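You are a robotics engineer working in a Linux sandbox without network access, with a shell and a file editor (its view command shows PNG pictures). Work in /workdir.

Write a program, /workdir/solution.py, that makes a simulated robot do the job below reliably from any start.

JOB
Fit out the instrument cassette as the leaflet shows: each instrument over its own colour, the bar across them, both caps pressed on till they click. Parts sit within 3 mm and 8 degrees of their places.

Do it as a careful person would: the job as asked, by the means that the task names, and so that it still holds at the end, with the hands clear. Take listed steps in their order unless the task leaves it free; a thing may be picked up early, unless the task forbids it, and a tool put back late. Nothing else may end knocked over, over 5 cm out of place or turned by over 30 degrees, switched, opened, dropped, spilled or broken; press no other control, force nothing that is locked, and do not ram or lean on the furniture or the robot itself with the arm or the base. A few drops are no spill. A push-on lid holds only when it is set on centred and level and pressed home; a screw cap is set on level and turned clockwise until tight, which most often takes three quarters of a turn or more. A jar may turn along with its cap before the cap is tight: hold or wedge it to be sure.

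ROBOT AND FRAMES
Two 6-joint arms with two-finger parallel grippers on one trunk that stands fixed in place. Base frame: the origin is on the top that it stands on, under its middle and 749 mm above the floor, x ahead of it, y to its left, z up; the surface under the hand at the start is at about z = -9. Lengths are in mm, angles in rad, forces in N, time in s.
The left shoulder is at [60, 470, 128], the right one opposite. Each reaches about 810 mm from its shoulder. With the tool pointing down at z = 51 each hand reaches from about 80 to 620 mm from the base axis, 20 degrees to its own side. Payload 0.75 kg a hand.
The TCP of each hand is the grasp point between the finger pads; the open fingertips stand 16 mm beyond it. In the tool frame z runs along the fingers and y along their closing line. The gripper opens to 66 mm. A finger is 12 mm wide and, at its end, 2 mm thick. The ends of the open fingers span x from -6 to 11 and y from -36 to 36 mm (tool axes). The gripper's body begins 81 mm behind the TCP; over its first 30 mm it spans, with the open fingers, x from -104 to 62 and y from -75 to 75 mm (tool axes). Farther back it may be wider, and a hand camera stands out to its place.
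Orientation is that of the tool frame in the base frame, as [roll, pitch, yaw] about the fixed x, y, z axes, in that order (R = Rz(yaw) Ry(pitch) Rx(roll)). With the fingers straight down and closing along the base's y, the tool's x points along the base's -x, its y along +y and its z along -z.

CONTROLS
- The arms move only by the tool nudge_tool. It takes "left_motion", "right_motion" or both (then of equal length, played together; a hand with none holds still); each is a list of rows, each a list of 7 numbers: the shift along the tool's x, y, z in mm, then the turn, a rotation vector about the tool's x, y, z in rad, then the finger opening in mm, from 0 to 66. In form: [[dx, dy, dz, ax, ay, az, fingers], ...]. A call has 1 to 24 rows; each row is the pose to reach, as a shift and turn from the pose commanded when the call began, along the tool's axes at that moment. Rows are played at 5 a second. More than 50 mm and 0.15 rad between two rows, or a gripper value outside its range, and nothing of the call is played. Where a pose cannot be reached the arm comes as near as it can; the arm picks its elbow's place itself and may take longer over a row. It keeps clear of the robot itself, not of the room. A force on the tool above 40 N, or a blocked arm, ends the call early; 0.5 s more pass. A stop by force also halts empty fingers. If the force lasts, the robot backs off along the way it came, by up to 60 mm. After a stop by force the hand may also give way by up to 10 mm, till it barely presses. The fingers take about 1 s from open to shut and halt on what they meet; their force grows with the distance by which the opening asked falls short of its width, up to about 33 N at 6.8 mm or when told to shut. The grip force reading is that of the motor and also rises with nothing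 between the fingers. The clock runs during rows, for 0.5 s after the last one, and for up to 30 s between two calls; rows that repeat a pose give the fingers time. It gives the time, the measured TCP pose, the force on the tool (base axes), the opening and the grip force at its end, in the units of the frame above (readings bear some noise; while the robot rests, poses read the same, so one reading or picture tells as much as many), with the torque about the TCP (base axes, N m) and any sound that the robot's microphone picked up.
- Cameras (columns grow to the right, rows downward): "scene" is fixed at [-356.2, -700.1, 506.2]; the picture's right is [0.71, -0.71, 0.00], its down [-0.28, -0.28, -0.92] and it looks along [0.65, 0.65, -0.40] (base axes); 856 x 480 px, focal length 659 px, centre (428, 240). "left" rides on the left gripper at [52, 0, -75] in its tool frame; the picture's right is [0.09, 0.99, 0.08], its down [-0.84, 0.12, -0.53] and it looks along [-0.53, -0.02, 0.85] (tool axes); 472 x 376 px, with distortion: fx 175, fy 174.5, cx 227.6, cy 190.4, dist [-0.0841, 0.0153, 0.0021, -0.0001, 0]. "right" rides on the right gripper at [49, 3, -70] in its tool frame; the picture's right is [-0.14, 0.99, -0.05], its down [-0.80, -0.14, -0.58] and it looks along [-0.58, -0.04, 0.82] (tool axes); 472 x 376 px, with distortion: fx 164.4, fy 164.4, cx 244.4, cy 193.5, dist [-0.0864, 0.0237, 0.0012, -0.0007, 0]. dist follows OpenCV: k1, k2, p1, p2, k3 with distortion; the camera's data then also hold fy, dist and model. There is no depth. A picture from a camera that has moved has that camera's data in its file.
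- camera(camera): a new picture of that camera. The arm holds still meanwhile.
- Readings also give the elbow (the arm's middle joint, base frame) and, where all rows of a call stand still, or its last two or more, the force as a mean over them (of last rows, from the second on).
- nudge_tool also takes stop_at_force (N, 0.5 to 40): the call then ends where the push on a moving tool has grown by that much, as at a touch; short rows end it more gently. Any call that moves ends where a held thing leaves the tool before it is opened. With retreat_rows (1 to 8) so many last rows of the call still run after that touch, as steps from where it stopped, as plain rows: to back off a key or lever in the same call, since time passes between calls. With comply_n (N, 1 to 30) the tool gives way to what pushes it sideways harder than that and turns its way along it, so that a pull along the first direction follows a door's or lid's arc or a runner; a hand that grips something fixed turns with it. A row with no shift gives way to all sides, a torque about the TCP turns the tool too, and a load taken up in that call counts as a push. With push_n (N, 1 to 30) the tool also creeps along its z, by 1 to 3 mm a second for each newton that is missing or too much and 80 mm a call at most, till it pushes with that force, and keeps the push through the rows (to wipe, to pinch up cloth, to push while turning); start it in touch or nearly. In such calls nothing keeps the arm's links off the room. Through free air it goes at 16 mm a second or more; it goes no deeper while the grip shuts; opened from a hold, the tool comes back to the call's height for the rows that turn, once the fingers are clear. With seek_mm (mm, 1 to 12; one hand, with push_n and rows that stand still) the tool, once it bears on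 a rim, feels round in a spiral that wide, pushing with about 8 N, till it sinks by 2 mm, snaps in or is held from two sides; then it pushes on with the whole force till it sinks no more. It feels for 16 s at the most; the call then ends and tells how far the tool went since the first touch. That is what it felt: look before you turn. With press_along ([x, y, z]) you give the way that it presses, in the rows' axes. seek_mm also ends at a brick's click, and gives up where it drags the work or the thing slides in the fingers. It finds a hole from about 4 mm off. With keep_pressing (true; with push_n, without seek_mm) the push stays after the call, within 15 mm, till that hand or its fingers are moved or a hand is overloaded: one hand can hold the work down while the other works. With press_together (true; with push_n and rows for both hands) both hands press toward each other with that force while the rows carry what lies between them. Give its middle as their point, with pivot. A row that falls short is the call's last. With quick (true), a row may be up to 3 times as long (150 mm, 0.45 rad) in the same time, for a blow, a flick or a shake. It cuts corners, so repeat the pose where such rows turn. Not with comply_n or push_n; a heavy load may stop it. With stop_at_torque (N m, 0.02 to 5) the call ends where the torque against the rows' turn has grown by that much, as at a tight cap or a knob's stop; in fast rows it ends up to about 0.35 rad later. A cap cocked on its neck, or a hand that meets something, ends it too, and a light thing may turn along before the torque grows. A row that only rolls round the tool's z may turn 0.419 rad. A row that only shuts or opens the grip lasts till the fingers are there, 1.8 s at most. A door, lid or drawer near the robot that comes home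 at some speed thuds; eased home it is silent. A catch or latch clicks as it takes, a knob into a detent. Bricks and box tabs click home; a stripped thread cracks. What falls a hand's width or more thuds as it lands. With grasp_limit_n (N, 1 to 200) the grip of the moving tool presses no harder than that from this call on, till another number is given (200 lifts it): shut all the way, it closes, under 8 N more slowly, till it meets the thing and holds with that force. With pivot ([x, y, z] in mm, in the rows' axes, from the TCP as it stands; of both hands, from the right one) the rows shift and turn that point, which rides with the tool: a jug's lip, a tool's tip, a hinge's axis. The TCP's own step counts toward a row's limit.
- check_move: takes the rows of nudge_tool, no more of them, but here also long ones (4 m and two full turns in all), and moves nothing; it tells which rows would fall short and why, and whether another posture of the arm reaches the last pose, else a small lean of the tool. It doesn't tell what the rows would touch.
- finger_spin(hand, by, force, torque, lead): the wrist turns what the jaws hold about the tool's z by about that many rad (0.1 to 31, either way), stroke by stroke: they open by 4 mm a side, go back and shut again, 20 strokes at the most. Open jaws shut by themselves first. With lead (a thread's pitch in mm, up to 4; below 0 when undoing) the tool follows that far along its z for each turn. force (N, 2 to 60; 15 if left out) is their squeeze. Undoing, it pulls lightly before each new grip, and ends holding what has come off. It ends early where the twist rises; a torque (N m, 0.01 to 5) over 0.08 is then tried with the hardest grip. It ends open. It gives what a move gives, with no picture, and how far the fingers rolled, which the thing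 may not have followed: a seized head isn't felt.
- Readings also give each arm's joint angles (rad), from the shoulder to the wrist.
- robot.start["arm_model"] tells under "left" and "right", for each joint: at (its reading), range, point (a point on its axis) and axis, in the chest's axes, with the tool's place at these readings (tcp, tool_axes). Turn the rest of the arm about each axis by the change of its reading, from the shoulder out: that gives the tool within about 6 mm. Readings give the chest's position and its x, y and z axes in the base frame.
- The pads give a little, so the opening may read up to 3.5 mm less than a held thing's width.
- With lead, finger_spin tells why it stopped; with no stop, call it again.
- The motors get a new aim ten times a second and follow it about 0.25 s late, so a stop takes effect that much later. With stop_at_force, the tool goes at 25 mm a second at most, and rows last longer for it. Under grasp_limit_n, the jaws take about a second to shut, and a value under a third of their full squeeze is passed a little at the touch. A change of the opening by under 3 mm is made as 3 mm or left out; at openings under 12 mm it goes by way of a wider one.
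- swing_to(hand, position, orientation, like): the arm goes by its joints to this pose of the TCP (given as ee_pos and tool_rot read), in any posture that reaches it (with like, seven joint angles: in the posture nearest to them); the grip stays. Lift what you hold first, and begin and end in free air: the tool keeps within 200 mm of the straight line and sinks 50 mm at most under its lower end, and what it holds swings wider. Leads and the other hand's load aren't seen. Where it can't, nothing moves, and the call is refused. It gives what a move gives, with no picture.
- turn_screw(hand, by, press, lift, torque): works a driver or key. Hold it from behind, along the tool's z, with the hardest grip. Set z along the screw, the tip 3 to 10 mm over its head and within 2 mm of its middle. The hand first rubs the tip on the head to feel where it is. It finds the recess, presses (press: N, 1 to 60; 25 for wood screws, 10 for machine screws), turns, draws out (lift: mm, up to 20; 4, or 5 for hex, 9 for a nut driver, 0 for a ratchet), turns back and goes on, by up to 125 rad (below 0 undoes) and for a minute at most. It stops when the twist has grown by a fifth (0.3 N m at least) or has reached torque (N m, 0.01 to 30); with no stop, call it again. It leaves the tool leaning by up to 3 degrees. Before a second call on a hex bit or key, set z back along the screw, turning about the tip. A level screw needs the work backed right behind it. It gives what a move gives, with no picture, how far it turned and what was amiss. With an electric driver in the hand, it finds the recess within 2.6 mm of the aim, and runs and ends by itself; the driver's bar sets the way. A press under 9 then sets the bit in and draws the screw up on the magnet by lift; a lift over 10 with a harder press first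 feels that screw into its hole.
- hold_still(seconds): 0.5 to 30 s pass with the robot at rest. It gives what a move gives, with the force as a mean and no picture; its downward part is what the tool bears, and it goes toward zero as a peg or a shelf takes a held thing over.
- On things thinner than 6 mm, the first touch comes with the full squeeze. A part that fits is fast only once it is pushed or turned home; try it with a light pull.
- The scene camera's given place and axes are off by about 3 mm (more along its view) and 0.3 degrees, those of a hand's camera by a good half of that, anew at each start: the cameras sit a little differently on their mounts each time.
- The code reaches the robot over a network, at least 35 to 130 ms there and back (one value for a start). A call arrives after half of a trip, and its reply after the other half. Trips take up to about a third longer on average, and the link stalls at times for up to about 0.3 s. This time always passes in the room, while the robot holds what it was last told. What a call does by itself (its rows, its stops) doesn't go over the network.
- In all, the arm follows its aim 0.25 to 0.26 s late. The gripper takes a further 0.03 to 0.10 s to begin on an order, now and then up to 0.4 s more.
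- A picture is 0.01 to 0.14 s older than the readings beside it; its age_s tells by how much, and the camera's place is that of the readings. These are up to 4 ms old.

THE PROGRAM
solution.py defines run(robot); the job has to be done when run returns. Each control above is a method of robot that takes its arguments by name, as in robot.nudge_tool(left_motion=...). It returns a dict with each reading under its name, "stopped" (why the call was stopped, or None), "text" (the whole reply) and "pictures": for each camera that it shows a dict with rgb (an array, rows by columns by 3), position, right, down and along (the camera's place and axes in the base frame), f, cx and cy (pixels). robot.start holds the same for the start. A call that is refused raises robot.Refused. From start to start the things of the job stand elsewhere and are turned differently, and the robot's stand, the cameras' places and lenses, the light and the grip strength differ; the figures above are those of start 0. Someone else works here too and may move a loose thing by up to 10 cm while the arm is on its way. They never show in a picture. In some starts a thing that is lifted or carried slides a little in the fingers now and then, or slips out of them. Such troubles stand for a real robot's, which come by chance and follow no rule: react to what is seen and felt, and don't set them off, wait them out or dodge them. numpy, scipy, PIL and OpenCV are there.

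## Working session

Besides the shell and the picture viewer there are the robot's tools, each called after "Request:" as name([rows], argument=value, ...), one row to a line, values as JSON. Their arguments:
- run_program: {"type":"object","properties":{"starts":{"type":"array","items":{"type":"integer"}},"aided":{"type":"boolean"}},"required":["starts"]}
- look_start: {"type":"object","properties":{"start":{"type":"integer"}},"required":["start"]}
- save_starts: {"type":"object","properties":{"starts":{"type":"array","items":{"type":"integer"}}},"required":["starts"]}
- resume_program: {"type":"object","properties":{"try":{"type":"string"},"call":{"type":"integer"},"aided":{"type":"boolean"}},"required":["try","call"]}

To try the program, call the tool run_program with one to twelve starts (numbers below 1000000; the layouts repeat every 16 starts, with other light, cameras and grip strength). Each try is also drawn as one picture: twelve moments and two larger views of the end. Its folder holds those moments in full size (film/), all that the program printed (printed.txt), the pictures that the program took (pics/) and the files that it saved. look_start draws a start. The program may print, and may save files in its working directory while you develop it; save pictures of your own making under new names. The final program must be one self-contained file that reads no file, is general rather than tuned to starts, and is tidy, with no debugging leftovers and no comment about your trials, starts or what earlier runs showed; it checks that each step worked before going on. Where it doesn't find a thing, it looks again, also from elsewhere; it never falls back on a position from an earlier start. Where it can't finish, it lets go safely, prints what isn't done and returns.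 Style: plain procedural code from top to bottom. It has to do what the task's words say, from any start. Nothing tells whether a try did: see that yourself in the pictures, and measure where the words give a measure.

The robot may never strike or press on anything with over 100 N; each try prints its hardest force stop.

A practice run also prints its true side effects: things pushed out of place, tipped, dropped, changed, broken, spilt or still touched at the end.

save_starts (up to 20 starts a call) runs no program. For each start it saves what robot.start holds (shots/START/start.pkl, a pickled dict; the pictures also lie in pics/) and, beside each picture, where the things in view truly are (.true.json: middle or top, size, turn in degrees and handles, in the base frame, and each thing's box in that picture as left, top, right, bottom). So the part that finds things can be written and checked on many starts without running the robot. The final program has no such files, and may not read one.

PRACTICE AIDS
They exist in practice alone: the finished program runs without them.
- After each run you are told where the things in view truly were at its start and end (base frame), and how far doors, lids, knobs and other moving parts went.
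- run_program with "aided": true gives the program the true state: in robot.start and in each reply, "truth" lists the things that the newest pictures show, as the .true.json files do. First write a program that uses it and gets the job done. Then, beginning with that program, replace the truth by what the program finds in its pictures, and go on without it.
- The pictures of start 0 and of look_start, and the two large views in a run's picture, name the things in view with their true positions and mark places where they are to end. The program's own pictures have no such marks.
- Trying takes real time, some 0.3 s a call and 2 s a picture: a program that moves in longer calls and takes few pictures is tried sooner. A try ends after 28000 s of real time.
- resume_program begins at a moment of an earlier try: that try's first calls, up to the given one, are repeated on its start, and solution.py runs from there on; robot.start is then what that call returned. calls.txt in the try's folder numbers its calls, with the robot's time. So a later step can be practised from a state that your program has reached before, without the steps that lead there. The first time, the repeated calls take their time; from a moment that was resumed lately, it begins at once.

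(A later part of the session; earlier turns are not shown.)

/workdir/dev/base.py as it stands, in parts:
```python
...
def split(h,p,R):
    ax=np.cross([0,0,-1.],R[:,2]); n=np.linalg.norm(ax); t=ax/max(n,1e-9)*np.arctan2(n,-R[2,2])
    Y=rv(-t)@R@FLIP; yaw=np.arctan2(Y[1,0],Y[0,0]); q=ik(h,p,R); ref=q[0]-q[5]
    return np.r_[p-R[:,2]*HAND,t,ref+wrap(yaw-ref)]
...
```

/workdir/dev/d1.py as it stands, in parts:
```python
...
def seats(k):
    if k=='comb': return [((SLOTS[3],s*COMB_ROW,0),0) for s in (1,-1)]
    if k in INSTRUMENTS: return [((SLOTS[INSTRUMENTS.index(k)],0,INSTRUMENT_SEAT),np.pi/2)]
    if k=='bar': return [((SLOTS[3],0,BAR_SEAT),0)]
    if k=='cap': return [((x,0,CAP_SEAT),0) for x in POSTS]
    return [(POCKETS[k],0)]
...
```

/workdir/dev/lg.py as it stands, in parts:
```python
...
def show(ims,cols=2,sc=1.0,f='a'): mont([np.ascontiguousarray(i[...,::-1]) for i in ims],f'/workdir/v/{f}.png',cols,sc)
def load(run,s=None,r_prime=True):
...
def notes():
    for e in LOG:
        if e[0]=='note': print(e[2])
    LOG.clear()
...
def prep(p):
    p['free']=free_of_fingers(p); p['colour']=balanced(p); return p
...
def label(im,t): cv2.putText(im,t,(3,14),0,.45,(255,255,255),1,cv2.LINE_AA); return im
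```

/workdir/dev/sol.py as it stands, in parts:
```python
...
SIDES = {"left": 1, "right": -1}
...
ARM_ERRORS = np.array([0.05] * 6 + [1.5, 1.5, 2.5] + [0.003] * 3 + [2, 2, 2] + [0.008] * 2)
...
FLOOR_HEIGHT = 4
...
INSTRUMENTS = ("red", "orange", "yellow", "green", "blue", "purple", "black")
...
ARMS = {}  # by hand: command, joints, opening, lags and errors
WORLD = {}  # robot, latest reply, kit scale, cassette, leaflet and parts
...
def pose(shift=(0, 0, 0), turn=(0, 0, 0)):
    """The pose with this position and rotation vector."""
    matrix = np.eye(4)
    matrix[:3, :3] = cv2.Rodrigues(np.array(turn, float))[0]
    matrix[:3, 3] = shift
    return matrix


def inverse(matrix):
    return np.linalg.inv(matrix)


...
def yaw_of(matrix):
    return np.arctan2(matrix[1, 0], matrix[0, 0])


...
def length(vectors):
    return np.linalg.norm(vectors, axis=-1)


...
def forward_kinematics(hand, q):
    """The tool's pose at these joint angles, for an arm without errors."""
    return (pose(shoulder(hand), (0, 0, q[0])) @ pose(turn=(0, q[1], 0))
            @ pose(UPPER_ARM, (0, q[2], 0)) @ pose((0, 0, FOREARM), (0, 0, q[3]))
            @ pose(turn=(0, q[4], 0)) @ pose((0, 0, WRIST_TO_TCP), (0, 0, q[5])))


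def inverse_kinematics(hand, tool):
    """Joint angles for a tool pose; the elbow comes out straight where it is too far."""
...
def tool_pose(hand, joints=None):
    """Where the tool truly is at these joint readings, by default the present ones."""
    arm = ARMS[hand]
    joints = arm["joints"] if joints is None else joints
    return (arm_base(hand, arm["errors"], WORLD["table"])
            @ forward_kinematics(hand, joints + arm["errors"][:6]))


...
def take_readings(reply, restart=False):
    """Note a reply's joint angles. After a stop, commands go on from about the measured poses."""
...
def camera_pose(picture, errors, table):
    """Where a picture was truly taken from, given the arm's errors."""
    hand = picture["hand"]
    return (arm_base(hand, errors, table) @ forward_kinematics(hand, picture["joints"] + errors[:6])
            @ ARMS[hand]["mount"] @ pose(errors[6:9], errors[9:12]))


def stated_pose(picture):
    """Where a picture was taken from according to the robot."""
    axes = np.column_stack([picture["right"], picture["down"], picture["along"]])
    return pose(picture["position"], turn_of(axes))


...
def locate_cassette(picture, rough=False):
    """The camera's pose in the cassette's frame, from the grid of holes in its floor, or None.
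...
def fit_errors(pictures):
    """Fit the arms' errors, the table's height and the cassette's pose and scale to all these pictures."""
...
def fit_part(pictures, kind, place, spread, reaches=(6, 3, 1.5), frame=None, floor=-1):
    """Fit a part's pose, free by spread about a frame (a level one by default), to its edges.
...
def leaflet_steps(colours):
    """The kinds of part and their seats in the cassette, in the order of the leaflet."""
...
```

```bash
cd /workdir && cat src/40_cassette.py src/30_camera.py; ls runs/051_start141 runs/051_start141/pics | head -20; cat runs/051_start141/printed.txt; cat dev/cam.py | head -40
```

```text
# ---------------------------------------------------------------- the cassette

def find_holes(picture, view):
    """Small dark round spots, as points on the cassette's floor seen from view in its frame."""
    reach = np.arange(-170, 170, 0.5)
    xs, ys = view[0, 3] + 60 * view[0, 2] + reach, view[1, 3] + 60 * view[1, 2] + reach
    floor = np.dstack(np.meshgrid(xs, ys, 0))
    grey = np.log(picture["rgb"].mean(2, dtype=np.float32) + 8)
    flat = sample(grey, project(picture, apply(inverse(view), floor)))
    spots = cv2.GaussianBlur(flat, (0, 0), 3.6) - cv2.GaussianBlur(flat, (0, 0), 1.8)
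    peaks = (spots == cv2.dilate(spots, np.ones((7, 7)))) & (spots > 0.015) & (flat > 3)
    j, i = np.add(np.nonzero(peaks[1:-1, 1:-1]), 1)
    xx = spots[j, i + 1] + spots[j, i - 1] - 2 * spots[j, i] - 1e-9
    yy = spots[j + 1, i] + spots[j - 1, i] - 2 * spots[j, i] - 1e-9
    xy = (spots[j + 1, i + 1] + spots[j - 1, i - 1] - spots[j + 1, i - 1] - spots[j - 1, i + 1]) / 4
    holes = np.c_[xs[i] - (spots[j, i + 1] - spots[j, i - 1]) / (4 * xx),
                  ys[j] - (spots[j + 1, i] - spots[j - 1, i]) / (4 * yy)]
    return holes[xx * yy - xy ** 2 > 0.22 * (xx + yy) ** 2]


def hole_kinds(cells):
    """For cells of the grid: 1 where a hole lies open, -1 where none shows, else 0."""
    x, y = np.moveaxis(FIRST_HOLE + cells * HOLE_PITCH, -1, 0)
    y, by_slots = abs(y), abs(x - SLOTS[3]) < 95
    covered = (abs(y - 41) < 3) | ((y > 51) & (abs((x - SLOTS[0] + 13) % 26 - 13) < 9))
    outside = np.any((cells < 0) | (cells >= HOLE_COUNT), axis=-1)
    none = outside | (by_slots & covered) | ((x > 92) & (abs(y - 14) < 3))
    return np.where(none, -1, ~(by_slots & (y > 44)))


def count_off(picture, view, cells):
    """The whole number of cells by which a grid fit is off, going by holes and colour patches; None if unclear."""
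    scale = WORLD["scale"]
    shifts = np.array(list(itertools.product(range(-30, 31), range(-22, 23))))
    moved = length((view - inverse(WORLD["cassette"]) @ picture["view"])[:2, 3] + shifts * HOLE_PITCH * scale)
    doubt = (hole_kinds(cells + shifts[:, None]) < 0).sum(1) + 3.5 * np.log(0.5 + np.minimum(moved, 25))
    likely = np.argsort(doubt)[:60]
    edges = np.array([(1, -0.5), (1, 0.5), (-1, -0.5), (-1, 0.5), (-0.5, 1), (0.5, 1), (-0.5, -1), (0.5, -1)])
    middles = np.array(list(itertools.product(SLOTS, (-PATCH_ROW, PATCH_ROW))))
    light = []
    for margin in (-2.5, 2.5):
        spots = (middles[:, None] + edges * np.add((10.5, 15.5), margin)).reshape(-1, 2)
        spots = np.pad(spots - shifts[likely, None] * HOLE_PITCH, ((0, 0), (0, 0), (0, 1))) * scale
        light.append(sample(picture["rgb"].min(2), project(picture, apply(inverse(view), spots))))
    doubt = doubt[likely] - 0.5 * (light[1] > 1.3 * light[0] + 8).sum(1)
    picture["votes"] = shifts[likely[doubt.argmin()]], np.sort(doubt)[:2].round(), len(cells)  #DBG
    least, second = np.sort(doubt)[:2]
    return shifts[likely[doubt.argmin()]] if least < min(5, second - 3) else None


def locate_cassette(picture, rough=False):
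    """The camera's pose in the cassette's frame, from the grid of holes in its floor, or None.

    Unless rough, the camera's height and tilt are trusted and few holes suffice.
    """
    pitch, first = HOLE_PITCH * WORLD["scale"], FIRST_HOLE * WORLD["scale"]
    view = inverse(WORLD["cassette"]) @ picture["view"]
    holes = find_holes(picture, view)
    holes = holes[np.all(abs(holes) < (np.inf if rough else 8 - first), axis=1)]
    if len(holes) < 20:
        return None
    sight = apply(inverse(view), np.c_[holes, np.zeros(len(holes))])
    sight /= sight[:, 2:]
    crowd = cKDTree(holes).query_ball_point(holes, 15, return_length=True)
    seed = holes[np.argmax(np.minimum(crowd, 12) - length(holes - view[:2, 3]) / 40)]
    distance = length(holes - seed)

    # Turn, size and phase of the grid around the seed.
    radius = 20 if rough else 70
    near = (holes - seed)[distance < radius] @ (1, 1j)
    zooms = np.arange(0.8, 1.25, 0.02) if rough else [1]
    tries = np.outer(zooms, np.exp(1j * np.arange(-0.75, 0.75, 0.4 / radius))).ravel()
    turned = np.outer(tries, near)
    waves = np.exp(2j * np.pi * np.dstack([turned.real, turned.imag]) / pitch).mean(1)
    best = abs(waves).sum(1).argmax()
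    onto = first + pitch * np.round((seed - first) / pitch) - pitch * np.angle(waves[best]) / (2 * np.pi)
    view = pose((*-seed, 0)) @ view
    view[:3, 3] *= abs(tries[best])
    view = pose((*onto, 0), (0, 0, np.angle(tries[best]))) @ view

    # Fit the pose to ever more holes, then count off which holes they are.
    spread = [9, 9, 30, 0.1, 0.1, 0.1] if rough else [3, 3, 0.3, 0.001, 0.001, 0.03]
    for limit in (20, 30, 45, 70, 110, 400, None) if rough else (70, 400, None):
        down = sight @ view[:3, :3].T
        cells = (view[:2, 3] - down[:, :2] * view[2, 3] / down[:, 2:] - first) / pitch
        on_grid = length(cells - cells.round()) < (0.2 if limit else 0.1)
        cells = cells.round()
        if limit:
            on_grid &= distance < limit
        else:
            shift = count_off(picture, view, cells[on_grid])
            if shift is None:
                return None
            view, cells = pose((*shift * pitch, 0)) @ view, cells + shift
            on_grid &= hole_kinds(cells) > 0
        if on_grid.sum() < (6 if limit else 80 if rough else 20):
            return None
        grid = np.c_[first + pitch * cells[on_grid], np.zeros(on_grid.sum())] - view[:3, 3]

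        def misfit(x):
            seen = apply(inverse(pose(x[:3], x[3:])), grid) @ view[:3, :3]
            return (seen[:, :2] / seen[:, 2:] - sight[on_grid, :2]).ravel() * picture["f"] / 0.1

        x = solve(misfit, spread, rounds=2 if limit else 4)
        view = pose(view[:3, 3] + x[:3], x[3:]) @ pose(-view[:3, 3]) @ view
    picture["fit"] = [on_grid.sum()]  #DBG
    return view


def fit_errors(pictures):
    """Fit the arms' errors, the table's height and the cassette's pose and scale to all these pictures."""
    cassette, count = WORLD["cassette"], len(ARM_ERRORS)

    def unpack(x):
        errors = dict(zip(SIDES, x[5:].reshape(2, count)))
        return cassette @ pose((x[0], x[1], 0), (0, 0, x[2])), x[3], 1 + x[4], errors

    def misfit(x):
        place, table, scale, errors = unpack(x)
        rows = []
        for picture in pictures:
            view = inverse(place) @ camera_pose(picture, errors[picture["hand"]], table)
            turn = view[:3, :3] @ picture["located"][:3, :3].T
            rows += [(view[:3, 3] - picture["located"][:3, 3] * scale) / 0.2,
                     turn[(2, 0, 1), (1, 2, 0)] / 0.0007]
        return np.ravel(rows)

    start = np.r_[0, 0, 0, WORLD["table"], WORLD["scale"] - 1, ARMS["left"]["errors"], ARMS["right"]["errors"]]
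    x = solve(misfit, np.r_[300, 300, 1, 15, 0.04, ARM_ERRORS, ARM_ERRORS], 4, start)
    note("agree", abs(misfit(x)).max(), x[3])  #DBG
    if abs(misfit(x)).max() > 20 or abs(x[3]) > 25:
        raise Setback("the views of the cassette disagree")
    WORLD["cassette"], WORLD["table"], WORLD["scale"], errors = unpack(x)
    for hand in SIDES:
        ARMS[hand]["errors"] = errors[hand]


def drawn_in(hand, tool, margin=0.12):
    """The pose, moved toward the shoulder as far as is needed to reach it, if that helps."""
    toward = (shoulder(hand) - tool[:3, 3]) * (1, 1, 0)
    for least, share in itertools.product((margin, 0.02), np.arange(0, 0.6, 0.02)):
        if reachable(hand, pose(toward * share) @ tool, least):
            return pose(toward * share) @ tool
    return tool


def sight_cassette(hand, tool, pictures):
    """Look at the cassette from a tool pose and improve the calibration with what is seen."""
    tool = drawn_in(hand, tool)
    if not reachable(hand, tool, margin=0):
        return False
    follow(hand, [tool])
    picture = look(hand)
    view = locate_cassette(picture, rough=True)
    if view is None:
        note("no cassette", picture["id"])  #DBG
        return False
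    view[:3, 3] /= WORLD["scale"]
    pictures.append(dict(picture, located=view))
    fit_errors(pictures)
    note("cal", picture["id"], picture["votes"], picture["fit"][0], WORLD["scale"], WORLD["table"])  #DBG
    return True


def circle_cassette(hand, height, pictures):
    """Search for the cassette from this height, then look at it from all round."""
    # Aim along and across the cassette, lean ahead and to the hand's side, yaw, distance.
    views = [(60, 0, 0, 0.1, 0, 100), (70, -30, -0.45, 0, 1.5, 90), (10, 0, -0.25, 0.5, 3.1, 110),
             (90, -40, 0.2, 0.1, 3.1, 85), (90, -30, -0.1, -0.3, 1.5, 85),
             (40, 20, -0.4, 0.3, 0, 85), (-30, 0, -0.2, 0.55, -1.5, 130), (90, 10, 0, 0, -1.5, 80)]
    side = SIDES[hand]
    for x, y in ((300, 80), (300, 200), (300, -40), (200, 120), (390, 120)):
        if sight_cassette(hand, pointing_down((x, y * side + 50 * (side < 0), height)), pictures):
            break
    else:
        raise Setback("the cassette does not show")
    for along, across, ahead, aside, yaw, distance in views:
        aim = apply(WORLD["cassette"], (-along * side, across, 0))
        tool = pointing_down(aim, -yaw * side, (ahead, aside * side)) @ pose((-15, 0, -distance))
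        if not sight_cassette(hand, tool, pictures) and len(pictures) == 1:
            raise Setback("the cassette is not where it seemed to be")


def calibrate():
    """Find the cassette and, from views of it all round, the errors of both arms; return those views."""
    for height in (120, 110, 100):
        pictures = []
        try:
            for hand in SIDES:
                try:
                    circle_cassette(hand, height, pictures)
                finally:
                    follow(hand, [drawn_in(hand, raised(tool_pose(hand), 70))])
                    park(hand)
            note("misfits", WORLD["cassette"][:3, 3], np.degrees(yaw_of(WORLD["cassette"])))  #DBG
            for h in SIDES: note(h, ARMS[h]["errors"] * np.where(ARM_ERRORS < 1, 1000, 1))  #DBG
            LOG.append(("cal", [(p["id"], p["located"]) for p in pictures], {k: v for k, v in WORLD.items() if k not in ("robot", "reply")}, {h: dict(a) for h, a in ARMS.items()}))  #DBG
            return pictures
        except Setback as setback:
            print(f"Trying again: {setback}")
    raise RuntimeError("the cassette was not found")


def slot_colours(pictures):
    """The instruments in the order of the colour patches that these pictures of the cassette show."""
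    patches = np.array([[(x, y, 0) for x in SLOTS] for y in (-PATCH_ROW, PATCH_ROW)])
    colours = []
    for picture in pictures:
        pixels = project(picture, apply(inverse(picture["located"]), patches))
        seen = sample(picture["free"], pixels)[..., None] > 0.9
        colours.append(np.where(seen, sample(picture["colour"], pixels), np.nan))
    colours = np.nanmedian(np.vstack(colours), axis=0, keepdims=True)
    hue, saturation, value = cv2.cvtColor(colours, cv2.COLOR_RGB2HSV)[0].T
    note("patches", hue, saturation, value)  #DBG
    match = [(kind != "black") * saturation * value ** 0.5 * np.cos(np.radians(hue - np.mean(KINDS[kind].hues)))
             for kind in INSTRUMENTS]
    return [INSTRUMENTS[i] for i in linear_sum_assignment(np.transpose(match), maximize=True)[1]]


# ---------------------------------------------------------------- pictures

def camera_pose(picture, errors, table):
    """Where a picture was truly taken from, given the arm's errors."""
    hand = picture["hand"]
    return (arm_base(hand, errors, table) @ forward_kinematics(hand, picture["joints"] + errors[:6])
            @ ARMS[hand]["mount"] @ pose(errors[6:9], errors[9:12]))


def stated_pose(picture):
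    """Where a picture was taken from according to the robot."""
    axes = np.column_stack([picture["right"], picture["down"], picture["along"]])
    return pose(picture["position"], turn_of(axes))


def look(hand):
    """A picture from a hand's camera, with the camera's true pose as its "view"."""
    arm = ARMS[hand]
    reply = WORLD["robot"].camera(camera=hand)
    picture = dict(reply["pictures"][hand], hand=hand, width=WORLD["reply"][hand + "_gripper_width"])
    picture["joints"] = inverse_kinematics(hand, stated_pose(picture) @ inverse(arm["mount"]))
    picture["view"] = camera_pose(picture, arm["errors"], WORLD["table"])
    picture["tool"] = tool_pose(hand, picture["joints"])
    picture["id"] = sum(e[0] == "pic" for e in LOG)  #DBG
    LOG.append(("pic", dict(picture), reply.get("truth")))  #DBG
    picture["free"] = free_of_fingers(picture)
    picture["colour"] = balanced(picture)
    return picture


def project(picture, points):
    """Pixels of points given in the camera's frame; far outside where they are not in view.

    The lens model is not carried on beyond the picture, as it may fold back there.
    """
    depth = np.maximum(points[..., 2], 1e-3)
    x, y = points[..., 0] / depth, points[..., 1] / depth
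    r2 = np.minimum(np.hypot(x, y), 0.65 * length(picture["rgb"].shape[:2]) / picture["f"]) ** 2
    k1, k2, p1, p2, k3 = picture["dist"]
    gain = 1 + r2 * (k1 + r2 * (k2 + r2 * k3))
    column = picture["f"] * (x * gain + 2 * p1 * x * y + p2 * (r2 + 2 * x * x)) + picture["cx"]
    row = picture["fy"] * (y * gain + p1 * (r2 + 2 * y * y) + 2 * p2 * x * y) + picture["cy"]
    return np.where(np.hypot(x, y)[..., None] < 3, np.stack([column, row], -1) - 0.5, -1e4)


def pixels_of(picture, points, frame=np.eye(4)):
    """Pixels of points given in the world or in a frame of it."""
    return project(picture, apply(inverse(picture["view"]) @ frame, points))


def rays(picture, pixels):
    """Directions of pixels in the camera's frame, scaled to a depth of 1."""
    lens = np.array([[picture["f"], 0, picture["cx"] - 0.5],
                     [0, picture["fy"], picture["cy"] - 0.5], [0, 0, 1]])
    flat = cv2.undistortPointsIter(np.asarray(pixels, float).reshape(-1, 1, 2), lens,
                                   np.array(picture["dist"], float), None, None, (3, 30, 1e-6))
    return np.c_[flat[:, 0], np.ones(len(flat))]


def sample(image, pixels, outside=0):
    """An image's values at a grid of pixel positions."""
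    pixels = pixels.astype(np.float32)
    return cv2.remap(image, pixels[..., 0], pixels[..., 1], cv2.INTER_CUBIC, borderValue=[outside] * 3)


def log_light(picture, pixels):
    return np.log(np.maximum(sample(picture["colour"], pixels, outside=0.5).mean(2), 0) + 0.15)


def free_of_fingers(picture):
    """An image that is 1 where the fingers leave the view free."""
    free = np.pad(np.ones(np.subtract(picture["rgb"].shape[:2], 4), np.float32), 2)
    to_camera = inverse(picture["view"]) @ picture["tool"]
    for side in (-1, 1):
        sections = [[(x, side * (picture["width"] / 2 + y), z) for x in (x0, x1) for y in (y0, y1)]
                    for z, x0, x1, y0, y1 in FINGER]
        for front, back in zip(sections, sections[1:]):
            pixels = project(picture, apply(to_camera, front + back))
            hull = cv2.convexHull(np.int32(16 * pixels[pixels[:, 0] > -1e3]))
            cv2.fillConvexPoly(free, hull, 0, shift=4)
    free[int(picture["cy"] + 0.6 * picture["fy"]):] = 0
    return cv2.erode(free, np.ones((3, 3)))


def balanced(picture):
    """The picture's colours, scaled so that the table, as this camera has seen it, is (1, 1, 1)."""
    rgb, arm = picture["rgb"].astype(np.float32) + 1, ARMS[picture["hand"]]
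    light = rgb.mean(2)
    tints = rgb / light[..., None]
    table = apply(inverse(picture["view"]), np.dstack(np.meshgrid(range(100, 470, 15), range(-450, 550, 15), 0)))
    pixels = project(picture, table)
    seen = (sample(picture["free"], pixels) > 0.9) & (length(table) < 2 * picture["view"][2, 3])
    arm["tints"] = np.vstack([arm["tints"], sample(tints, pixels)[seen]])[:20000]
    tint = np.median(arm["tints"], axis=0)
    lit = (picture["free"] > 0) & (light > 0.6 * np.percentile(light[picture["free"] > 0], 80))
    bare = lit & (length(tints - tint) < 0.08)
    return rgb / np.float32(tint * np.median(light[bare if bare.any() else lit]))


runs/051_start141:
calls.txt
film
film.png
pics
printed.txt
solution.py

runs/051_start141/pics:
000_left.json
000_left.png
000_right.json
000_right.png
000_scene.json
000_scene.png
009_left.json
009_left.png
012_left.json
012_left.png
014_left.json
The cassette is fitted out.
import sys,pickle,cv2,glob; sys.path.insert(0,'/workdir/dev')
from kin import *
from mont import mont
from scipy.optimize import least_squares
from scipy import ndimage as ndi
np.set_printoptions(precision=2,suppress=True,linewidth=170)
def rv(v): return Rot.from_rotvec(v).as_matrix()
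def lg(R): return Rot.from_matrix(R).as_rotvec()
def T_(R=np.eye(3),p=(0,0,0)):
    T=np.eye(4); T[:3,:3]=R; T[:3,3]=p; return T
def ap(T,P): return np.asarray(P)@T[:3,:3].T+T[:3,3]
inv=np.linalg.inv
def camT(p):
    R=np.column_stack([p['right'],p['down'],p['along']]); u,s,vt=np.linalg.svd(R); return T_(u@vt,p['position'])
def proj(p,Pc):
    z=np.maximum(Pc[...,2],1e-3); x=Pc[...,0]/z; y=Pc[...,1]/z; r2=x*x+y*y
    k1,k2,p1,p2,k3=p.get('dist',[0]*5); bad=(r2>9)|(Pc[...,2]<5); r2=np.minimum(r2,9)
    g=1+r2*(k1+r2*(k2+r2*k3))
    u=p['f']*(x*g+2*p1*x*y+p2*(r2+2*x*x))+p['cx']; v=p.get('fy',p['f'])*(y*g+p1*(r2+2*y*y)+2*p2*x*y)+p['cy']
    return np.stack([np.where(bad,-1e4,u),np.where(bad,-1e4,v)],-1)-PIX
PIX=0.5
def rays(p,uv):
    K=np.array([[p['f'],0,p['cx']-PIX],[0,p.get('fy',p['f']),p['cy']-PIX],[0,0,1]])
    n=cv2.undistortPointsIter(np.asarray(uv,float).reshape(-1,1,2),K,np.array(p.get('dist',[0.]*5),float),None,None,(3,50,1e-9)).reshape(-1,2)
    return np.c_[n,np.ones(len(n))]
def back(p,T,uv,z=0):
    d=rays(p,uv)@T[:3,:3].T; return T[:3,3]+d*((z-T[2,3])/d[:,2:3])
def rect(p,T,x0,x1,y0,y1,z=0,res=0.5,img=None):
    X,Y=np.meshgrid(np.arange(x0,x1,res),np.arange(y1,y0,-res))
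    uv=proj(p,ap(inv(T),np.stack([X,Y,0*X+z],-1))).astype(np.float32)
    return cv2.remap(p['rgb'] if img is None else img,uv[...,0],uv[...,1],cv2.INTER_CUBIC)
def pics(run):
    L=pickle.load(open(f'/workdir/runs/{run}/log.pkl','rb')); out=[]
    for e in L:
        if e[0]=='pic':
            p=dict(e[2]['pictures'][e[1]]); p['name']=e[1]; p['read']=e[3]; p['truth']=e[2].get('truth'); out.append(p)
    return out
def show(ims,cols=2,f='a',sc=1.0): mont([np.ascontiguousarray(i[...,::-1]) for i in ims],f'/workdir/v/{f}.png',cols,sc)
def gn(f,x,sig,its=6):
    x=np.array(x,float)
```

```bash
cd /workdir/dev && cat ../runs/051_start141/pics/009_left.json | head -c 900; echo; head -20 ../runs/051_start141/calls.txt | cut -c1-200; cat > t5.py <<'E'
from lg import *
import json,os
def raw(run,s):
    d=glob.glob('/workdir/runs/%03d_start%s'%(run,s))[0]; P=[]
    for f in sorted(glob.glob(d+'/pics/*.png')):
        h=f[:-4].split('_')[-1]
        if h=='scene': continue
        p=json.load(open(f[:-3]+'json')); p.update(hand=h,rgb=cv2.imread(f)[...,::-1].copy(),call=int(os.path.basename(f)[:3])); P.append(p)
    WORLD.clear(); WORLD.update(table=-5.0, scale=1.0, cassette=pose((340, 50, FLOOR_HEIGHT), (0, 0, -np.pi / 2)),parts=[],walls=[],reply={'time_s':0})
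    load(48,121); WORLD.update(table=-5.0, scale=1.0, cassette=pose((340, 50, FLOOR_HEIGHT), (0, 0, -np.pi / 2)))
    st=pickle.load(open('/workdir/shots/%d/start.pkl'%s,'rb'))
    for h in SIDES: ARMS[h]['errors']=0*ARM_ERRORS
    take_readings(st,True)
    for h,a in ARMS.items(): a['mount']=inverse(forward_kinematics(h,a['joints']))@stated_pose(st['pictures'][h])
    P=P[2:]
    def fin(p):
        h=p['hand']; p['joints']=inverse_kinematics(h,stated_pose(p)@inverse(ARMS[h]['mount'])); p['view']=camera_pose(p,ARMS[h]['errors'],WORLD['table']); p['tool']=tool_pose(h,p['joints']); p['width']=66; prep(p)
    pics=[]
    for i,p in enumerate(P): p['id']=i
    for p in P[:18]:
        fin(p); v=locate_cassette(p,True)
        if v is None: continue
        v[:3,3]/=WORLD['scale']; pics.append(dict(p,located=v)); fit_errors(pics)
    for p in P: fin(p)
    return P
if __name__=='__main__':
  P=raw(51,int(sys.argv[1])); seats=dict(leaflet_steps(INSTRUMENTS))
  for p in P[45:]:
    v=locate_cassette(p)
    if v is None: continue
    c=p['view']@inverse(v); d=inverse(WORLD['cassette'])@c; WORLD['cassette']=c
    out=[]
    for k in INSTRUMENTS:
        s=WORLD['cassette']@seats[k]
        pl,su=fit_part([p],k,s,(3,1,0.05,0,0,0.02)); out.append('%4.1f (%.2f)'%((inverse(s)@pl)[0,3],su) if su>0.5 else ' '*11)
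    if v[2,3]>160 or length(d[:2,3])>1: print(p['id'],p['hand'][0],'%5.1f %5.1f %4.0f'%(d[0,3],d[1,3],1000*yaw_of(d)),'%5.0f %5.0f %4.0f'%tuple(v[:3,3]),*out)
E
ls ../shots
```

```text
{"position": [255.5, 72.7, 185.4], "right": [-0.0621, 0.9951, 0.0772], "down": [0.7782, -0.0001, 0.6279], "along": [0.6248, 0.0991, -0.7745], "f": 158.1, "cx": 246.1, "cy": 182.6, "fy": 158.2, "dist": [-0.0663, 0.0153, -0.0022, 0.0021, 0], "model": "radial", "age_s": 0.037}
1 0.8 s swing_to
2 3.2 s nudge_tool
3 3.9 s swing_to
4 4.7 s swing_to
5 7.3 s nudge_tool
6 8.1 s swing_to
7 11.0 s nudge_tool
8 11.1 s camera
9 13.1 s nudge_tool
10 13.1 s camera
11 17.1 s nudge_tool
12 17.2 s camera
13 21.2 s nudge_tool
14 21.2 s camera
15 23.7 s nudge_tool
16 23.7 s camera
17 27.8 s nudge_tool
18 27.8 s camera
19 31.9 s nudge_tool
20 31.9 s camera
0
1
10
11
12
13
14
15
16
17
2
25
3
32
33
4
41
49
5
6
7
8
9
```

Request:
save_starts(starts=[141])

```text
shots/141: start.pkl, pics/000_scene.true.json, pics/000_right.true.json, pics/000_left.true.json
```

```bash
cd /workdir/dev && timeout 500 python3 t5.py 141 2>&1 | cut -c1-170
```

```text
50 r  -0.4  -0.1    1   108    40  214                                                                                    
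51 r   0.3   0.1   -1    87  -127  211                                                                                    
58 l  -0.5  -0.1   -1    -9   -53  209 -0.2 (0.90)                                                                        
59 l   0.6   0.6    0  -159   -57  217 -0.1 (0.79)                                                                        
66 l  -0.5  -0.2   -0    17   -69  203  0.5 (0.85)  0.9 (0.95)                                                            
67 l   0.6   0.6    1  -161   -69  202  0.3 (0.74)  1.2 (0.86)                                                 -0.0 (0.51)
74 l  -0.4  -0.4    0    51  -117  174  1.0 (0.78)  1.6 (0.88)  1.9 (0.87)                                                
75 l   0.4   0.7    0  -138   -54  209  0.2 (0.78)  0.5 (0.89)  0.9 (0.92)                                                
82 l  -0.5  -0.3   -1    77  -112  172  0.9 (0.79)  1.5 (0.82)  1.7 (0.81)  1.9 (0.77)                                    
83 l   0.5   0.6    0  -113   -57  210  0.2 (0.82)  0.8 (0.85)  1.0 (0.88)  1.4 (0.80)                                    
90 l  -0.4   0.0    0    64  -111  198  1.2 (0.84)  1.9 (0.92)  1.8 (0.89)  1.6 (0.77)  1.2 (0.73)              7.8 (0.50)
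91 l   0.4   0.4    0   -89   -84  195  0.8 (0.85)  1.2 (0.90)  1.4 (0.82)  1.3 (0.68)  1.1 (0.77)                        
98 l   0.1   0.4   -0   -70    24  213 -0.2 (0.87)  0.5 (0.90)  0.6 (0.96)  1.0 (0.76)  0.5 (0.75)  1.2 (0.78)            
99 l  -0.4  -0.5   -1   134   -80  187  0.4 (0.78)  0.7 (0.80)  1.2 (0.82)  0.9 (0.75)  0.7 (0.73)  1.8 (0.68)            
106 l  -0.2   0.5   -0   -72    24  197 -0.2 (0.84)  0.7 (0.90)  1.0 (0.84)  1.2 (0.70)  0.8 (0.77)  1.4 (0.80)  0.2 (0.86)
107 l  -0.2  -0.1   -0    50     8  219  0.4 (0.70)  0.9 (0.81)  1.3 (0.84)  1.2 (0.75)  0.5 (0.79)  1.4 (0.68)  0.5 (0.55)
108 r   0.2   0.2    1   152  -155  182                          2.7 (0.85)  1.1 (0.61)  1.8 (0.73)  2.5 (0.66)  1.5 (0.61)
113 r  -0.1   0.2    1   161    38  182 -0.1 (0.74)  0.6 (0.95)  0.5 (0.89)  0.9 (0.66)  0.2 (0.69)  0.7 (0.62)  0.1 (0.58)
114 r  -0.2   0.0   -0   159  -140  189  1.0 (0.92)  2.9 (0.95)  3.3 (0.91)                                      0.5 (0.70)
118 r   0.3  -0.3   -1    58     1  160                                                                                    
120 r  -1.6   1.5    5    70   -91  190                                                              1.8 (0.62)  2.2 (0.54)
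121 r   0.4   0.0    0    71    90  186                                                              0.9 (0.55)            
125 r   0.1  -0.2   -1    96    54  180                                                  0.7 (0.68)  1.5 (0.72)            
127 r  -0.2   0.1    0   132   -33  192                                                              1.6 (0.64)  1.0 (0.61)
128 r  -0.2   0.1   -0    84    82  212                                                              1.0 (0.65)            
135 r  -0.4  -0.3    1   138    58  244 -1.9 (0.73)  0.2 (0.81) -0.4 (0.73)  0.5 (0.52)  0.9 (0.54)  3.0 (0.65)  0.5 (0.52)
136 r   0.1   0.3   -1    98   -92  242  1.1 (0.80)  1.9 (0.80)  1.2 (0.81)  1.7 (0.64)  0.9 (0.70)  3.5 (0.70)  2.1 (0.52)
145 l  -0.3  -0.5   -0    77     3  163                                                                                    
```

```bash
cd /workdir && head -c 1500 shots/141/pics/000_left.true.json; echo; python3 - <<'E'
import glob,pickle
for d in sorted(glob.glob('/workdir/runs/0[34]*_start*')):
    try: L=pickle.load(open(d+'/log.pkl','rb'))
    except Exception as e: continue
    P=[e for e in L if e[0]=='pic']
    if P and P[-1][2]: print(d,len(P))
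E
```

```text
{"time_s": 0.0, "things": [{"name": "instrument comb", "centre": [349.0, -184.0, 4.0], "size": [183.0, 13.0, 20.0], "yaw": -15.0, "tilt": 0, "foot_top_z": [-6.0, 14.0], "box": [-6, 18, 70, 147]}, {"name": "instrument comb", "centre": [353.0, -432.0, 4.0], "size": [183.0, 13.0, 20.0], "yaw": -18.0, "tilt": 0, "foot_top_z": [-6.0, 14.0]}, {"name": "red mirror", "centre": [341.0, 346.0, 13.0], "size": [15.0, 155.0, 11.0], "yaw": -125.0, "tilt": 0, "foot_top_z": [8.0, 19.0], "box": [300, 76, 368, 142]}, {"name": "orange probe", "centre": [431.0, 478.0, 13.0], "size": [12.0, 154.0, 11.0], "yaw": -124.0, "tilt": 0, "foot_top_z": [8.0, 19.0], "box": [355, 129, 393, 161]}, {"name": "yellow explorer", "centre": [296.0, 280.0, 13.0], "size": [11.0, 154.0, 11.0], "yaw": -124.0, "tilt": 0, "foot_top_z": [8.0, 19.0], "box": [277, 41, 348, 119]}, {"name": "green scaler", "centre": [386.0, 412.0, 13.0], "size": [11.0, 154.0, 11.0], "yaw": -124.0, "tilt": 0, "foot_top_z": [8.0, 19.0], "box": [329, 104, 382, 152]}, {"name": "blue plugger", "centre": [318.0, 313.0, 13.0], "size": [11.0, 154.0, 11.0], "yaw": -124.0, "tilt": 0, "foot_top_z": [8.0, 19.0], "box": [288, 57, 357, 130]}, {"name": "purple burnisher", "centre": [409.0, 445.0, 13.0], "size": [11.0, 154.0, 11.0], "yaw": -124.0, "tilt": 0, "foot_top_z": [8.0, 19.0], "box": [344, 116, 389, 156]}, {"name": "black excavator", "centre": [363.0, 379.0, 13.0], "size": [11.0, 154.0, 11.0], "yaw": -124.0, "tilt": 0, "foot_top_z": [8.0, 19.0], "bo
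/workdir/runs/030_start17 8
/workdir/runs/031_start17 12
/workdir/runs/032_start35 439
/workdir/runs/032_start38 1501
/workdir/runs/036_start67 4
/workdir/runs/036_start73 157
/workdir/runs/036_start75 171
/workdir/runs/036_start76 158
/workdir/runs/037_start61 92
/workdir/runs/037_start66 77
/workdir/runs/037_start67 76
/workdir/runs/037_start73 82
/workdir/runs/037_start75 82
/workdir/runs/037_start76 75
/workdir/runs/037_start89 99
/workdir/runs/037_start91 82
/workdir/runs/041_start100 71
/workdir/runs/042_start100 56
/workdir/runs/043_start100 262
/workdir/runs/043_start101 106
/workdir/runs/043_start102 120
/workdir/runs/043_start103 106
/workdir/runs/043_start104 122
/workdir/runs/043_start105 121
/workdir/runs/043_start106 209
/workdir/runs/043_start108 92
/workdir/runs/043_start96 98
/workdir/runs/043_start98 128
/workdir/runs/043_start99 117
/workdir/runs/044_start100 171
/workdir/runs/044_start101 178
/workdir/runs/044_start104 122
/workdir/runs/044_start106 144
/workdir/runs/044_start107 133
/workdir/runs/044_start90 159
/workdir/runs/044_start93 268
/workdir/runs/044_start94 107
/workdir/runs/044_start95 117
/workdir/runs/044_start97 128
/workdir/runs/045_start100 92
/workdir/runs/045_start101 135
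/workdir/runs/045_start106 91
/workdir/runs/045_start84 239
/workdir/runs/045_start86 71
/workdir/runs/045_start87 99
/workdir/runs/045_start88 92
/workdir/runs/045_start89 120
/workdir/runs/045_start93 140
/workdir/runs/045_start97 114
```

```bash
cd /workdir/dev && cat > t6.py <<'E'
from t5 import *
P=raw(51,141)
show([label(p['rgb'].copy(),'%d call %d'%(p['id'],p['call'])) for p in P[128:137]],3)
print([(p['id'],p['call']) for p in P[128:137]])
for p in P[131:135]: print((inverse(WORLD['cassette'])@p['tool']))
E
python3 t6.py; cat ../src/65_plan.py | sed -n 1,110p
```

```text
[(128, 479), (129, 483), (130, 487), (131, 493), (132, 495), (133, 497), (134, 500), (135, 505), (136, 507)]
[[  0.41   0.91  -0.08 317.05]
 [  0.9   -0.41  -0.15  82.67]
 [ -0.17  -0.01  -0.99  81.31]
 [  0.     0.     0.     1.  ]]
[[ 0.99 -0.   -0.16 15.69]
 [-0.   -1.   -0.    0.61]
 [-0.16  0.   -0.99 75.87]
 [ 0.    0.    0.    1.  ]]
[[ 0.99 -0.01 -0.17 14.74]
 [-0.01 -1.   -0.    0.14]
 [-0.17  0.01 -0.99 65.79]
 [ 0.    0.    0.    1.  ]]
[[ 0.99 -0.01 -0.17 15.01]
 [-0.01 -1.   -0.    1.99]
 [-0.17  0.   -0.99 39.96]
 [ 0.    0.    0.    1.  ]]
# ---------------------------------------------------------------- planning

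def grips_of(kind):
    """Ways to hold a part: cost, fingertips' place on it, yaw of the hand, width held."""
    size, ways = size_of(kind), (0, np.pi)
    if kind in INSTRUMENTS:
        return [(abs(x) / 30, (x, 0, -2.5), yaw, size[1]) for x in (0, -12, 12, -23, 23) for yaw in ways]
    if kind == "comb":
        return [(abs(x * np.cos(yaw) + 2) / 10 - 1.1, (x * WORLD["scale"], 0, 8), yaw, size[1])
                for x in TEETH for yaw in ways]
    if kind == "bar":
        return [(abs(x - 39) / 25, (-x * np.cos(yaw), 0, 4), yaw, size[1]) for x in TEETH for yaw in ways]
    if kind == "bur holder":
        return [(1.5 * (i % 2), (0, 0, 12), i * np.pi / 2, size[1 - i % 2]) for i in range(4)]
    count, height = {"dispenser": (4, 12), "pot": (12, 13), "cap": (12, 3)}[kind]
    return [(0, (0, 0, height), 2 * np.pi * i / count, size[1]) for i in range(count)]


def turned_copies(kind, place):
    """The poses in which a part looks the same as in this one."""
    count = 1 if kind in INSTRUMENTS else {"dispenser": 4, "pot": 12, "cap": 12}.get(kind, 2)
    return [place @ pose(turn=(0, 0, 2 * np.pi * i / count)) for i in range(count)]


def overlook(hand, part, tool, shift=(0, 0, 0)):
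    """A free pose, as like this one of the tool as may be, from which its camera takes in a part."""
    middle, size = middle_of(part["kind"], part["place"]), size_of(part["kind"])[0]
    leans = {(0, 0): 0.5, (-0.35, 0): 1, (0.6, 0): 5, (0.5, -0.3): 5, (0.5, 0.3): 5, (0, -0.5): 5, (-0.4, -0.4): 5}
    aims = [(0, pose(middle - tool[:3, 3]) @ tool)]
    aims += [(rank + cost, pointing_down(middle, yaw_of(tool) + np.pi + turn, lean))
             for rank, turn in enumerate((0, 0.7, -0.7, 1.5, -1.5, 3.1)) for lean, cost in leans.items()]
    best = parking(hand), np.inf
    for (cost, aim), share in itertools.product(sorted(aims, key=lambda aim: aim[0]), (1, 0.6, 0.2)):
        if best[1] < cost + 0.5:
            break
        wanted = aim @ pose(np.multiply(shift, share) + (0.25 * size - 20, 0, -90 - 0.3 * size))
        stand = drawn_in(hand, wanted)
        cramped = max(10 - clearances(hand, stand, WIDE_OPEN).min(), 0) + 100 * (not reachable(hand, stand))
        cost += cramped + cramped ** 2 / 10 + length(stand[:3, 3] - wanted[:3, 3]) / 20 + 4 * (1 - share)
        if cost < best[1] and (stand[0, 3] > 280 or robot_agrees(hand, [stand], WIDE_OPEN)):
            best = stand, cost
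    return best[0]


def strain(hand, tool, opening, least=-4):
    """The cost of being near joint limits or obstacles at a pose and above it; inf if too near."""
    joints = np.array([joints_for(hand, raised(tool, height)) for height in (0, 60)])
    margin = np.minimum(joints - JOINT_LOW, JOINT_HIGH - joints).min()
    if margin < 0.07:
        return np.inf
    room = np.inf
    for height in (0, 8, 16, 30):
        room = min(room, *clearances(hand, raised(tool, height), opening))
        if room < least:
            return np.inf
    return 6 * max(0, 0.35 - margin) + 0.15 * max(0, 8 - room) + 2 * max(0, 1.5 - room)


def robot_agrees(hand, poses, opening):
    """Whether the robot, which keeps clear of its own body, would go through these poses."""
    if "robot" not in WORLD: return True  #DBG
    knots = [joints_for(hand, tool) for tool in (parking(hand), *poses)]
    path = [*np.linspace(ARMS[hand]["command"], knots[0], 4)[1:-1], *np.linspace(*knots[:2], 5), *knots[2:]]
    reply = WORLD["robot"].check_move(**rows_for(hand, path, opening))
    if reply.get(hand + " hand would fall short"): note("refused", reply["text"][:120])  #DBG
    return not reply.get(hand + " hand would fall short")


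def upright_options(part):
    """Ways to come at an upright part: cost, the tool's pose on it before and after gripping, width, gap.

    A part that is not a rod tips to follow fingers that lean sideways.
    """
    rod = part["kind"] in INSTRUMENTS
    for (cost, spot, yaw, width), pitch, lean in itertools.product(grips_of(part["kind"]), PITCHES, LEANS):
        tips = pointing_down(np.add(spot, (0, 0, 5 * abs(pitch) + max(0, 1 - apply(part["place"], spot)[2]))), yaw)
        back, pivot = pose(turn=(0, pitch, 0)) @ pose((0, 0, -TCP_TO_TIP)), 8 * rod
        leaning = (raised(tips, 0.4 * width * abs(lean) * (not rod))
                   @ pose((0, 0, -pivot), (lean, 0, 0)) @ pose((0, 0, pivot)) @ back)
        cost += 5 * pitch ** 2 + 1.5 * max(0, -pitch) + (5 * abs(lean) if rod else 9 * abs(lean) ** 0.5)
        yield {"cost": cost, "approach": leaning, "grip": leaning if rod else tips @ back,
               "width": width, "gap": PICK_GAP, "rest": pose()}


def righting_options(part):
    """Ways to take up a part that has fallen over and rest it on an edge, from where it tips toward upright.

    The hand leans one way to grip and the other way to let go; a comb is taken by a tooth for that.
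    Failing this, a long part is gripped across and rolled over sideways, or just moved as it lies.
    """
    kind, size, place = part["kind"], size_of(part["kind"]), part["place"]
    corners = np.vstack(shape_of(kind)[0])
    teeth_free = kind == "comb" and place[2, 2] > -0.6
    spots = [np.multiply((x, 0, 19.5), WORLD["scale"]) for x in TEETH[1:5]] if teeth_free else [size * (0, 0, 0.5)]
    for spot, quarter in itertools.product(spots, range(4)):
        base, by_tooth = pointing_down(spot, quarter * np.pi / 2), teeth_free and quarter % 2
        if kind in LONG and not by_tooth:
            middle = apply(place, (spot[0], 0, size[2] / 2))
            tips = pointing_down(middle + (0, 0, 3), yaw_of(place) + np.pi * (quarter // 2))
            swings = [(inverse(place) @ tips, (0.75 * (-1) ** quarter * (not teeth_free), 0, 0), 9 * teeth_free)]
        elif abs((place @ base)[2, 1]) < 0.4:
            plumb = np.arctan2(-(place @ base)[2, 0], -(place @ base)[2, 2])
            swings = [(base @ pose(turn=(0, plumb - np.sign(plumb) * lean, 0)),
                       (0, np.sign(plumb) * min(1.25 - lean, abs(plumb) - lean, 0.8), 0), 20 * (lean - 0.6) ** 2)
                      for lean in (0, 0.25, 0.45, 0.6, 0.75)]
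        else:
            continue
        for tips, turn, cost in swings:
            grip = tips @ pose((0, 0, 3 - TCP_TO_TIP))
            rest = pointing_down((0, 0, 0)) @ pose(turn=turn) @ inverse(grip)
```

View /workdir/v/a.png

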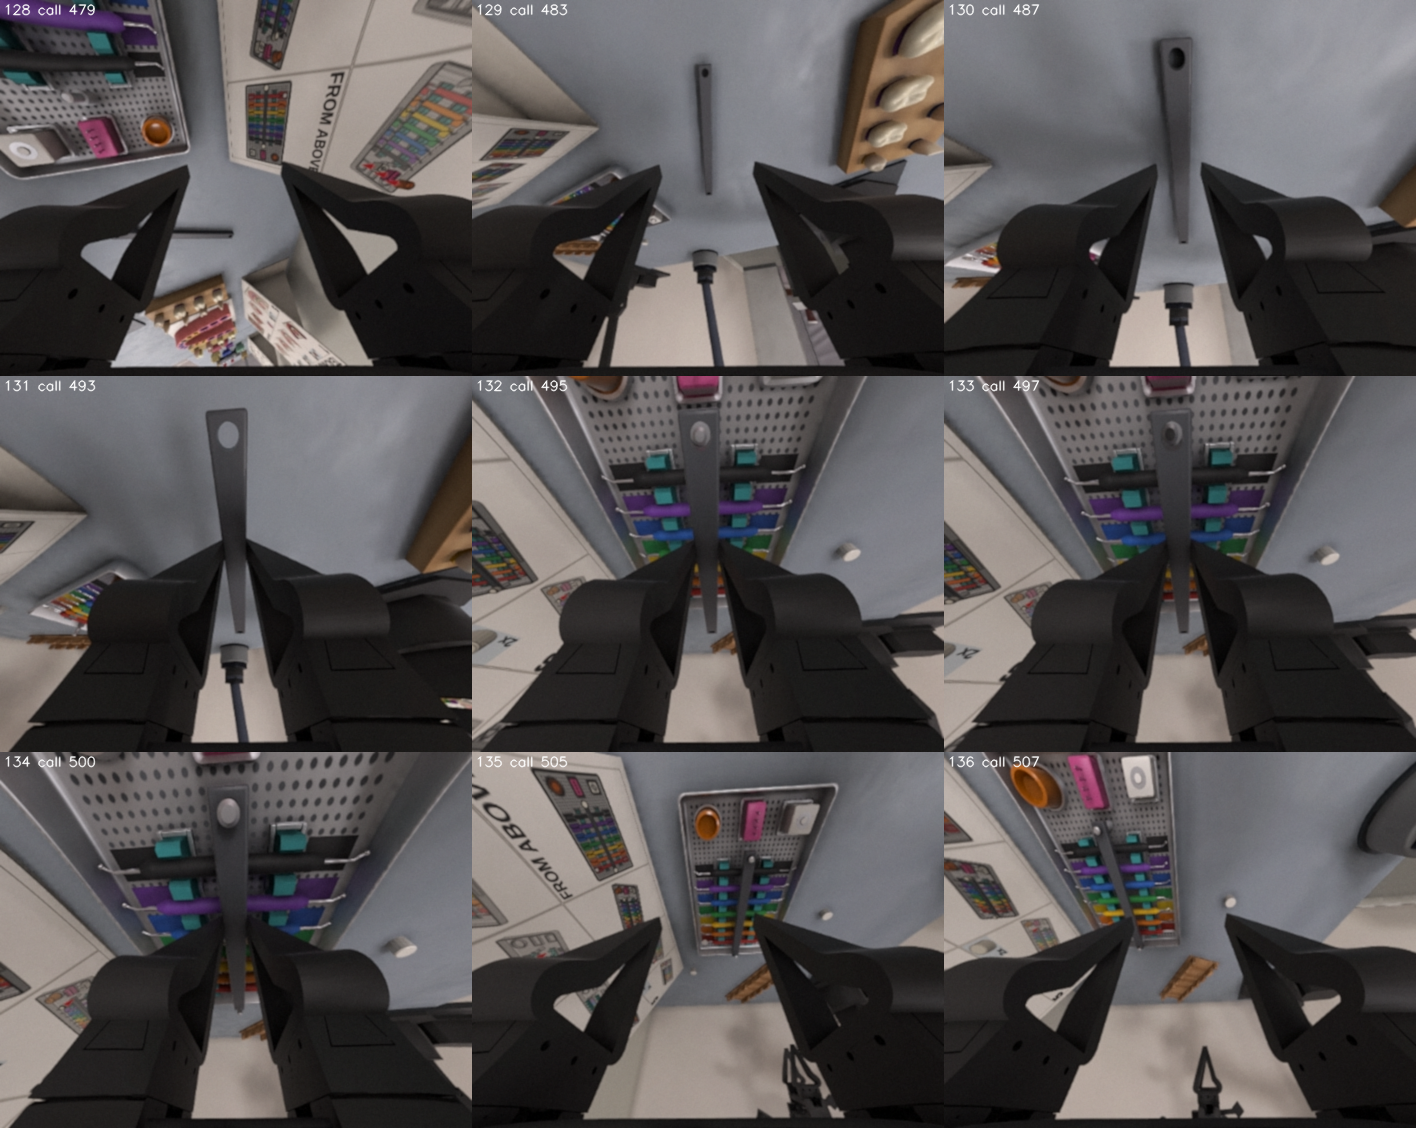

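```bash
cd /workdir/dev && cat > meas4.py <<'E'
import numpy as np, glob, re, sys
np.set_printoptions(precision=2,suppress=True,linewidth=170)
K="red orange yellow green blue purple black".split()
R={}
for f in sorted(glob.glob('../runs/%s_start*/notes.txt'%sys.argv[1])):
    cur=None
    for l in open(f):
        w=l.split()
        if w[1]=='====': cur='inst' if w[2] in K else w[2]; continue
        a=[np.array(x.split(),float) for x in re.findall(r'\[([-\d. e]+)\]',l)] if w[1] in('hop','down') else None
        if w[1]=='hop': hop=a; n=int(w[2])
        if w[1]=='down':
            h=hop[1].reshape(2,3).mean(0); d=a[0].reshape(2,3).mean(0)
            R.setdefault(cur,[]).append(np.r_[n,h,d,d-h,a[1][2]-hop[2][2]])
for k,r in R.items():
    r=np.array(r); print(k,len(r),'\n mean',r.mean(0),'\n sd  ',r.std(0),'\n min ',r.min(0),'\n max ',r.max(0))
r=np.array(R['inst']); 
for lo,hi in ((-9,1.5),(1.5,2.5),(2.5,3.5),(3.5,4.5),(4.5,9)):
    m=(r[:,3]>lo)&(r[:,3]<=hi)
    if m.any(): print(lo,hi,m.sum(),r[m].mean(0),r[m].std(0)[[1,4,7]])
E
python3 meas4.py '04[78]'
```

```text
comb 34 
 mean [ 0.06  0.1   0.06 -0.04  0.12  0.12  0.26  0.02  0.07  0.3  -1.07] 
 sd   [0.24 0.6  0.48 0.65 0.8  0.46 1.16 0.63 0.5  0.79 3.62] 
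 min  [ 0.   -1.35 -1.01 -0.99 -2.06 -0.81 -1.87 -2.36 -1.44 -1.41 -7.9 ] 
 max  [1.   1.18 1.02 1.89 1.5  1.64 3.77 1.29 1.12 2.38 5.5 ]
inst 128 
 mean [ 0.07 -0.18 -0.02  2.37  0.42 -0.69  0.97  0.6  -0.67 -1.4   7.14] 
 sd   [0.26 0.66 0.58 0.75 0.65 0.51 0.67 0.46 0.55 0.86 2.94] 
 min  [ 0.   -1.53 -1.52  0.81 -1.25 -1.73 -0.97 -0.45 -3.01 -3.54 -6.1 ] 
 max  [ 1.    1.65  1.66  4.42  2.21  0.88  4.09  2.56  0.6   1.79 13.7 ]
dispenser 17 
 mean [ 0.24  0.14 -0.08  0.95  0.03  0.    0.25 -0.11  0.09 -0.69  4.18] 
 sd   [0.55 0.68 0.48 1.4  0.69 0.48 1.11 0.32 0.18 1.29 3.12] 
 min  [ 0.   -1.53 -0.92 -0.48 -1.88 -0.8  -0.88 -0.97 -0.28 -5.51 -1.  ] 
 max  [2.   1.76 0.97 4.63 1.62 0.85 3.48 0.43 0.57 0.   9.1 ]
bur 17 
 mean [ 0.06  0.13 -0.15 -0.7  -0.09  0.05 -1.32 -0.22  0.2  -0.62  2.69] 
 sd   [0.24 0.53 0.46 0.75 0.55 0.53 0.58 0.41 0.37 0.74 4.45] 
 min  [ 0.   -0.82 -0.7  -1.96 -0.74 -0.83 -2.38 -1.48 -0.44 -2.32 -8.2 ] 
 max  [1.   1.11 0.67 0.63 1.12 1.1  0.55 0.19 1.   0.32 8.4 ]
pot 17 
 mean [ 0.   -0.11 -0.15  0.12 -0.33  0.01 -0.01 -0.22  0.17 -0.13  2.39] 
 sd   [0.   0.44 0.28 0.41 0.48 0.54 0.36 0.39 0.59 0.25 4.39] 
 min  [ 0.   -0.7  -0.64 -0.44 -1.   -0.8  -0.61 -0.96 -0.86 -1.05 -6.1 ] 
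 max  [0.   1.02 0.5  0.95 0.56 1.44 0.88 0.56 1.71 0.14 8.7 ]
bar 17 
 mean [  0.    -0.24   0.04  13.26   0.42  -0.11   1.2    0.66  -0.15 -12.06   6.24] 
 sd   [0.   0.4  0.37 2.28 0.34 0.37 1.42 0.53 0.42 2.54 3.16] 
 min  [  0.    -0.8   -0.55  10.62  -0.3   -0.89  -0.83  -0.94  -0.97 -19.74  -0.6 ] 
 max  [ 0.    0.65  0.72 18.91  0.98  0.96  4.19  1.34  0.52 -8.32 11.3 ]
cap 36 
 mean [ 0.44 -0.09 -0.11  2.06  0.   -0.18  0.61  0.09 -0.07 -1.44  3.93] 
 sd   [0.64 0.47 0.56 1.79 0.55 0.53 0.82 0.36 0.31 1.84 3.29] 
 min  [ 0.   -1.1  -1.63  0.1  -1.2  -1.67 -0.89 -0.64 -0.83 -6.29 -2.4 ] 
 max  [ 2.    0.89  1.36  6.58  1.47  0.78  3.59  1.47  0.6   0.19 10.  ]
-9 1.5 12 [ 0.08 -0.05  0.08  1.21  0.66 -0.46  0.38  0.71 -0.54 -0.83  7.12] [0.65 0.57 0.35]
1.5 2.5 70 [ 0.06 -0.21  0.02  2.04  0.4  -0.71  1.01  0.61 -0.74 -1.02  6.99] [0.68 0.64 0.4 ]
2.5 3.5 34 [ 0.06 -0.15 -0.19  2.92  0.4  -0.73  0.97  0.55 -0.53 -1.95  7.49] [0.68 0.59 0.43]
3.5 4.5 12 [ 0.17 -0.24  0.12  3.92  0.35 -0.63  1.35  0.6  -0.74 -2.57  7.02] [0.44 0.83 0.82]
```

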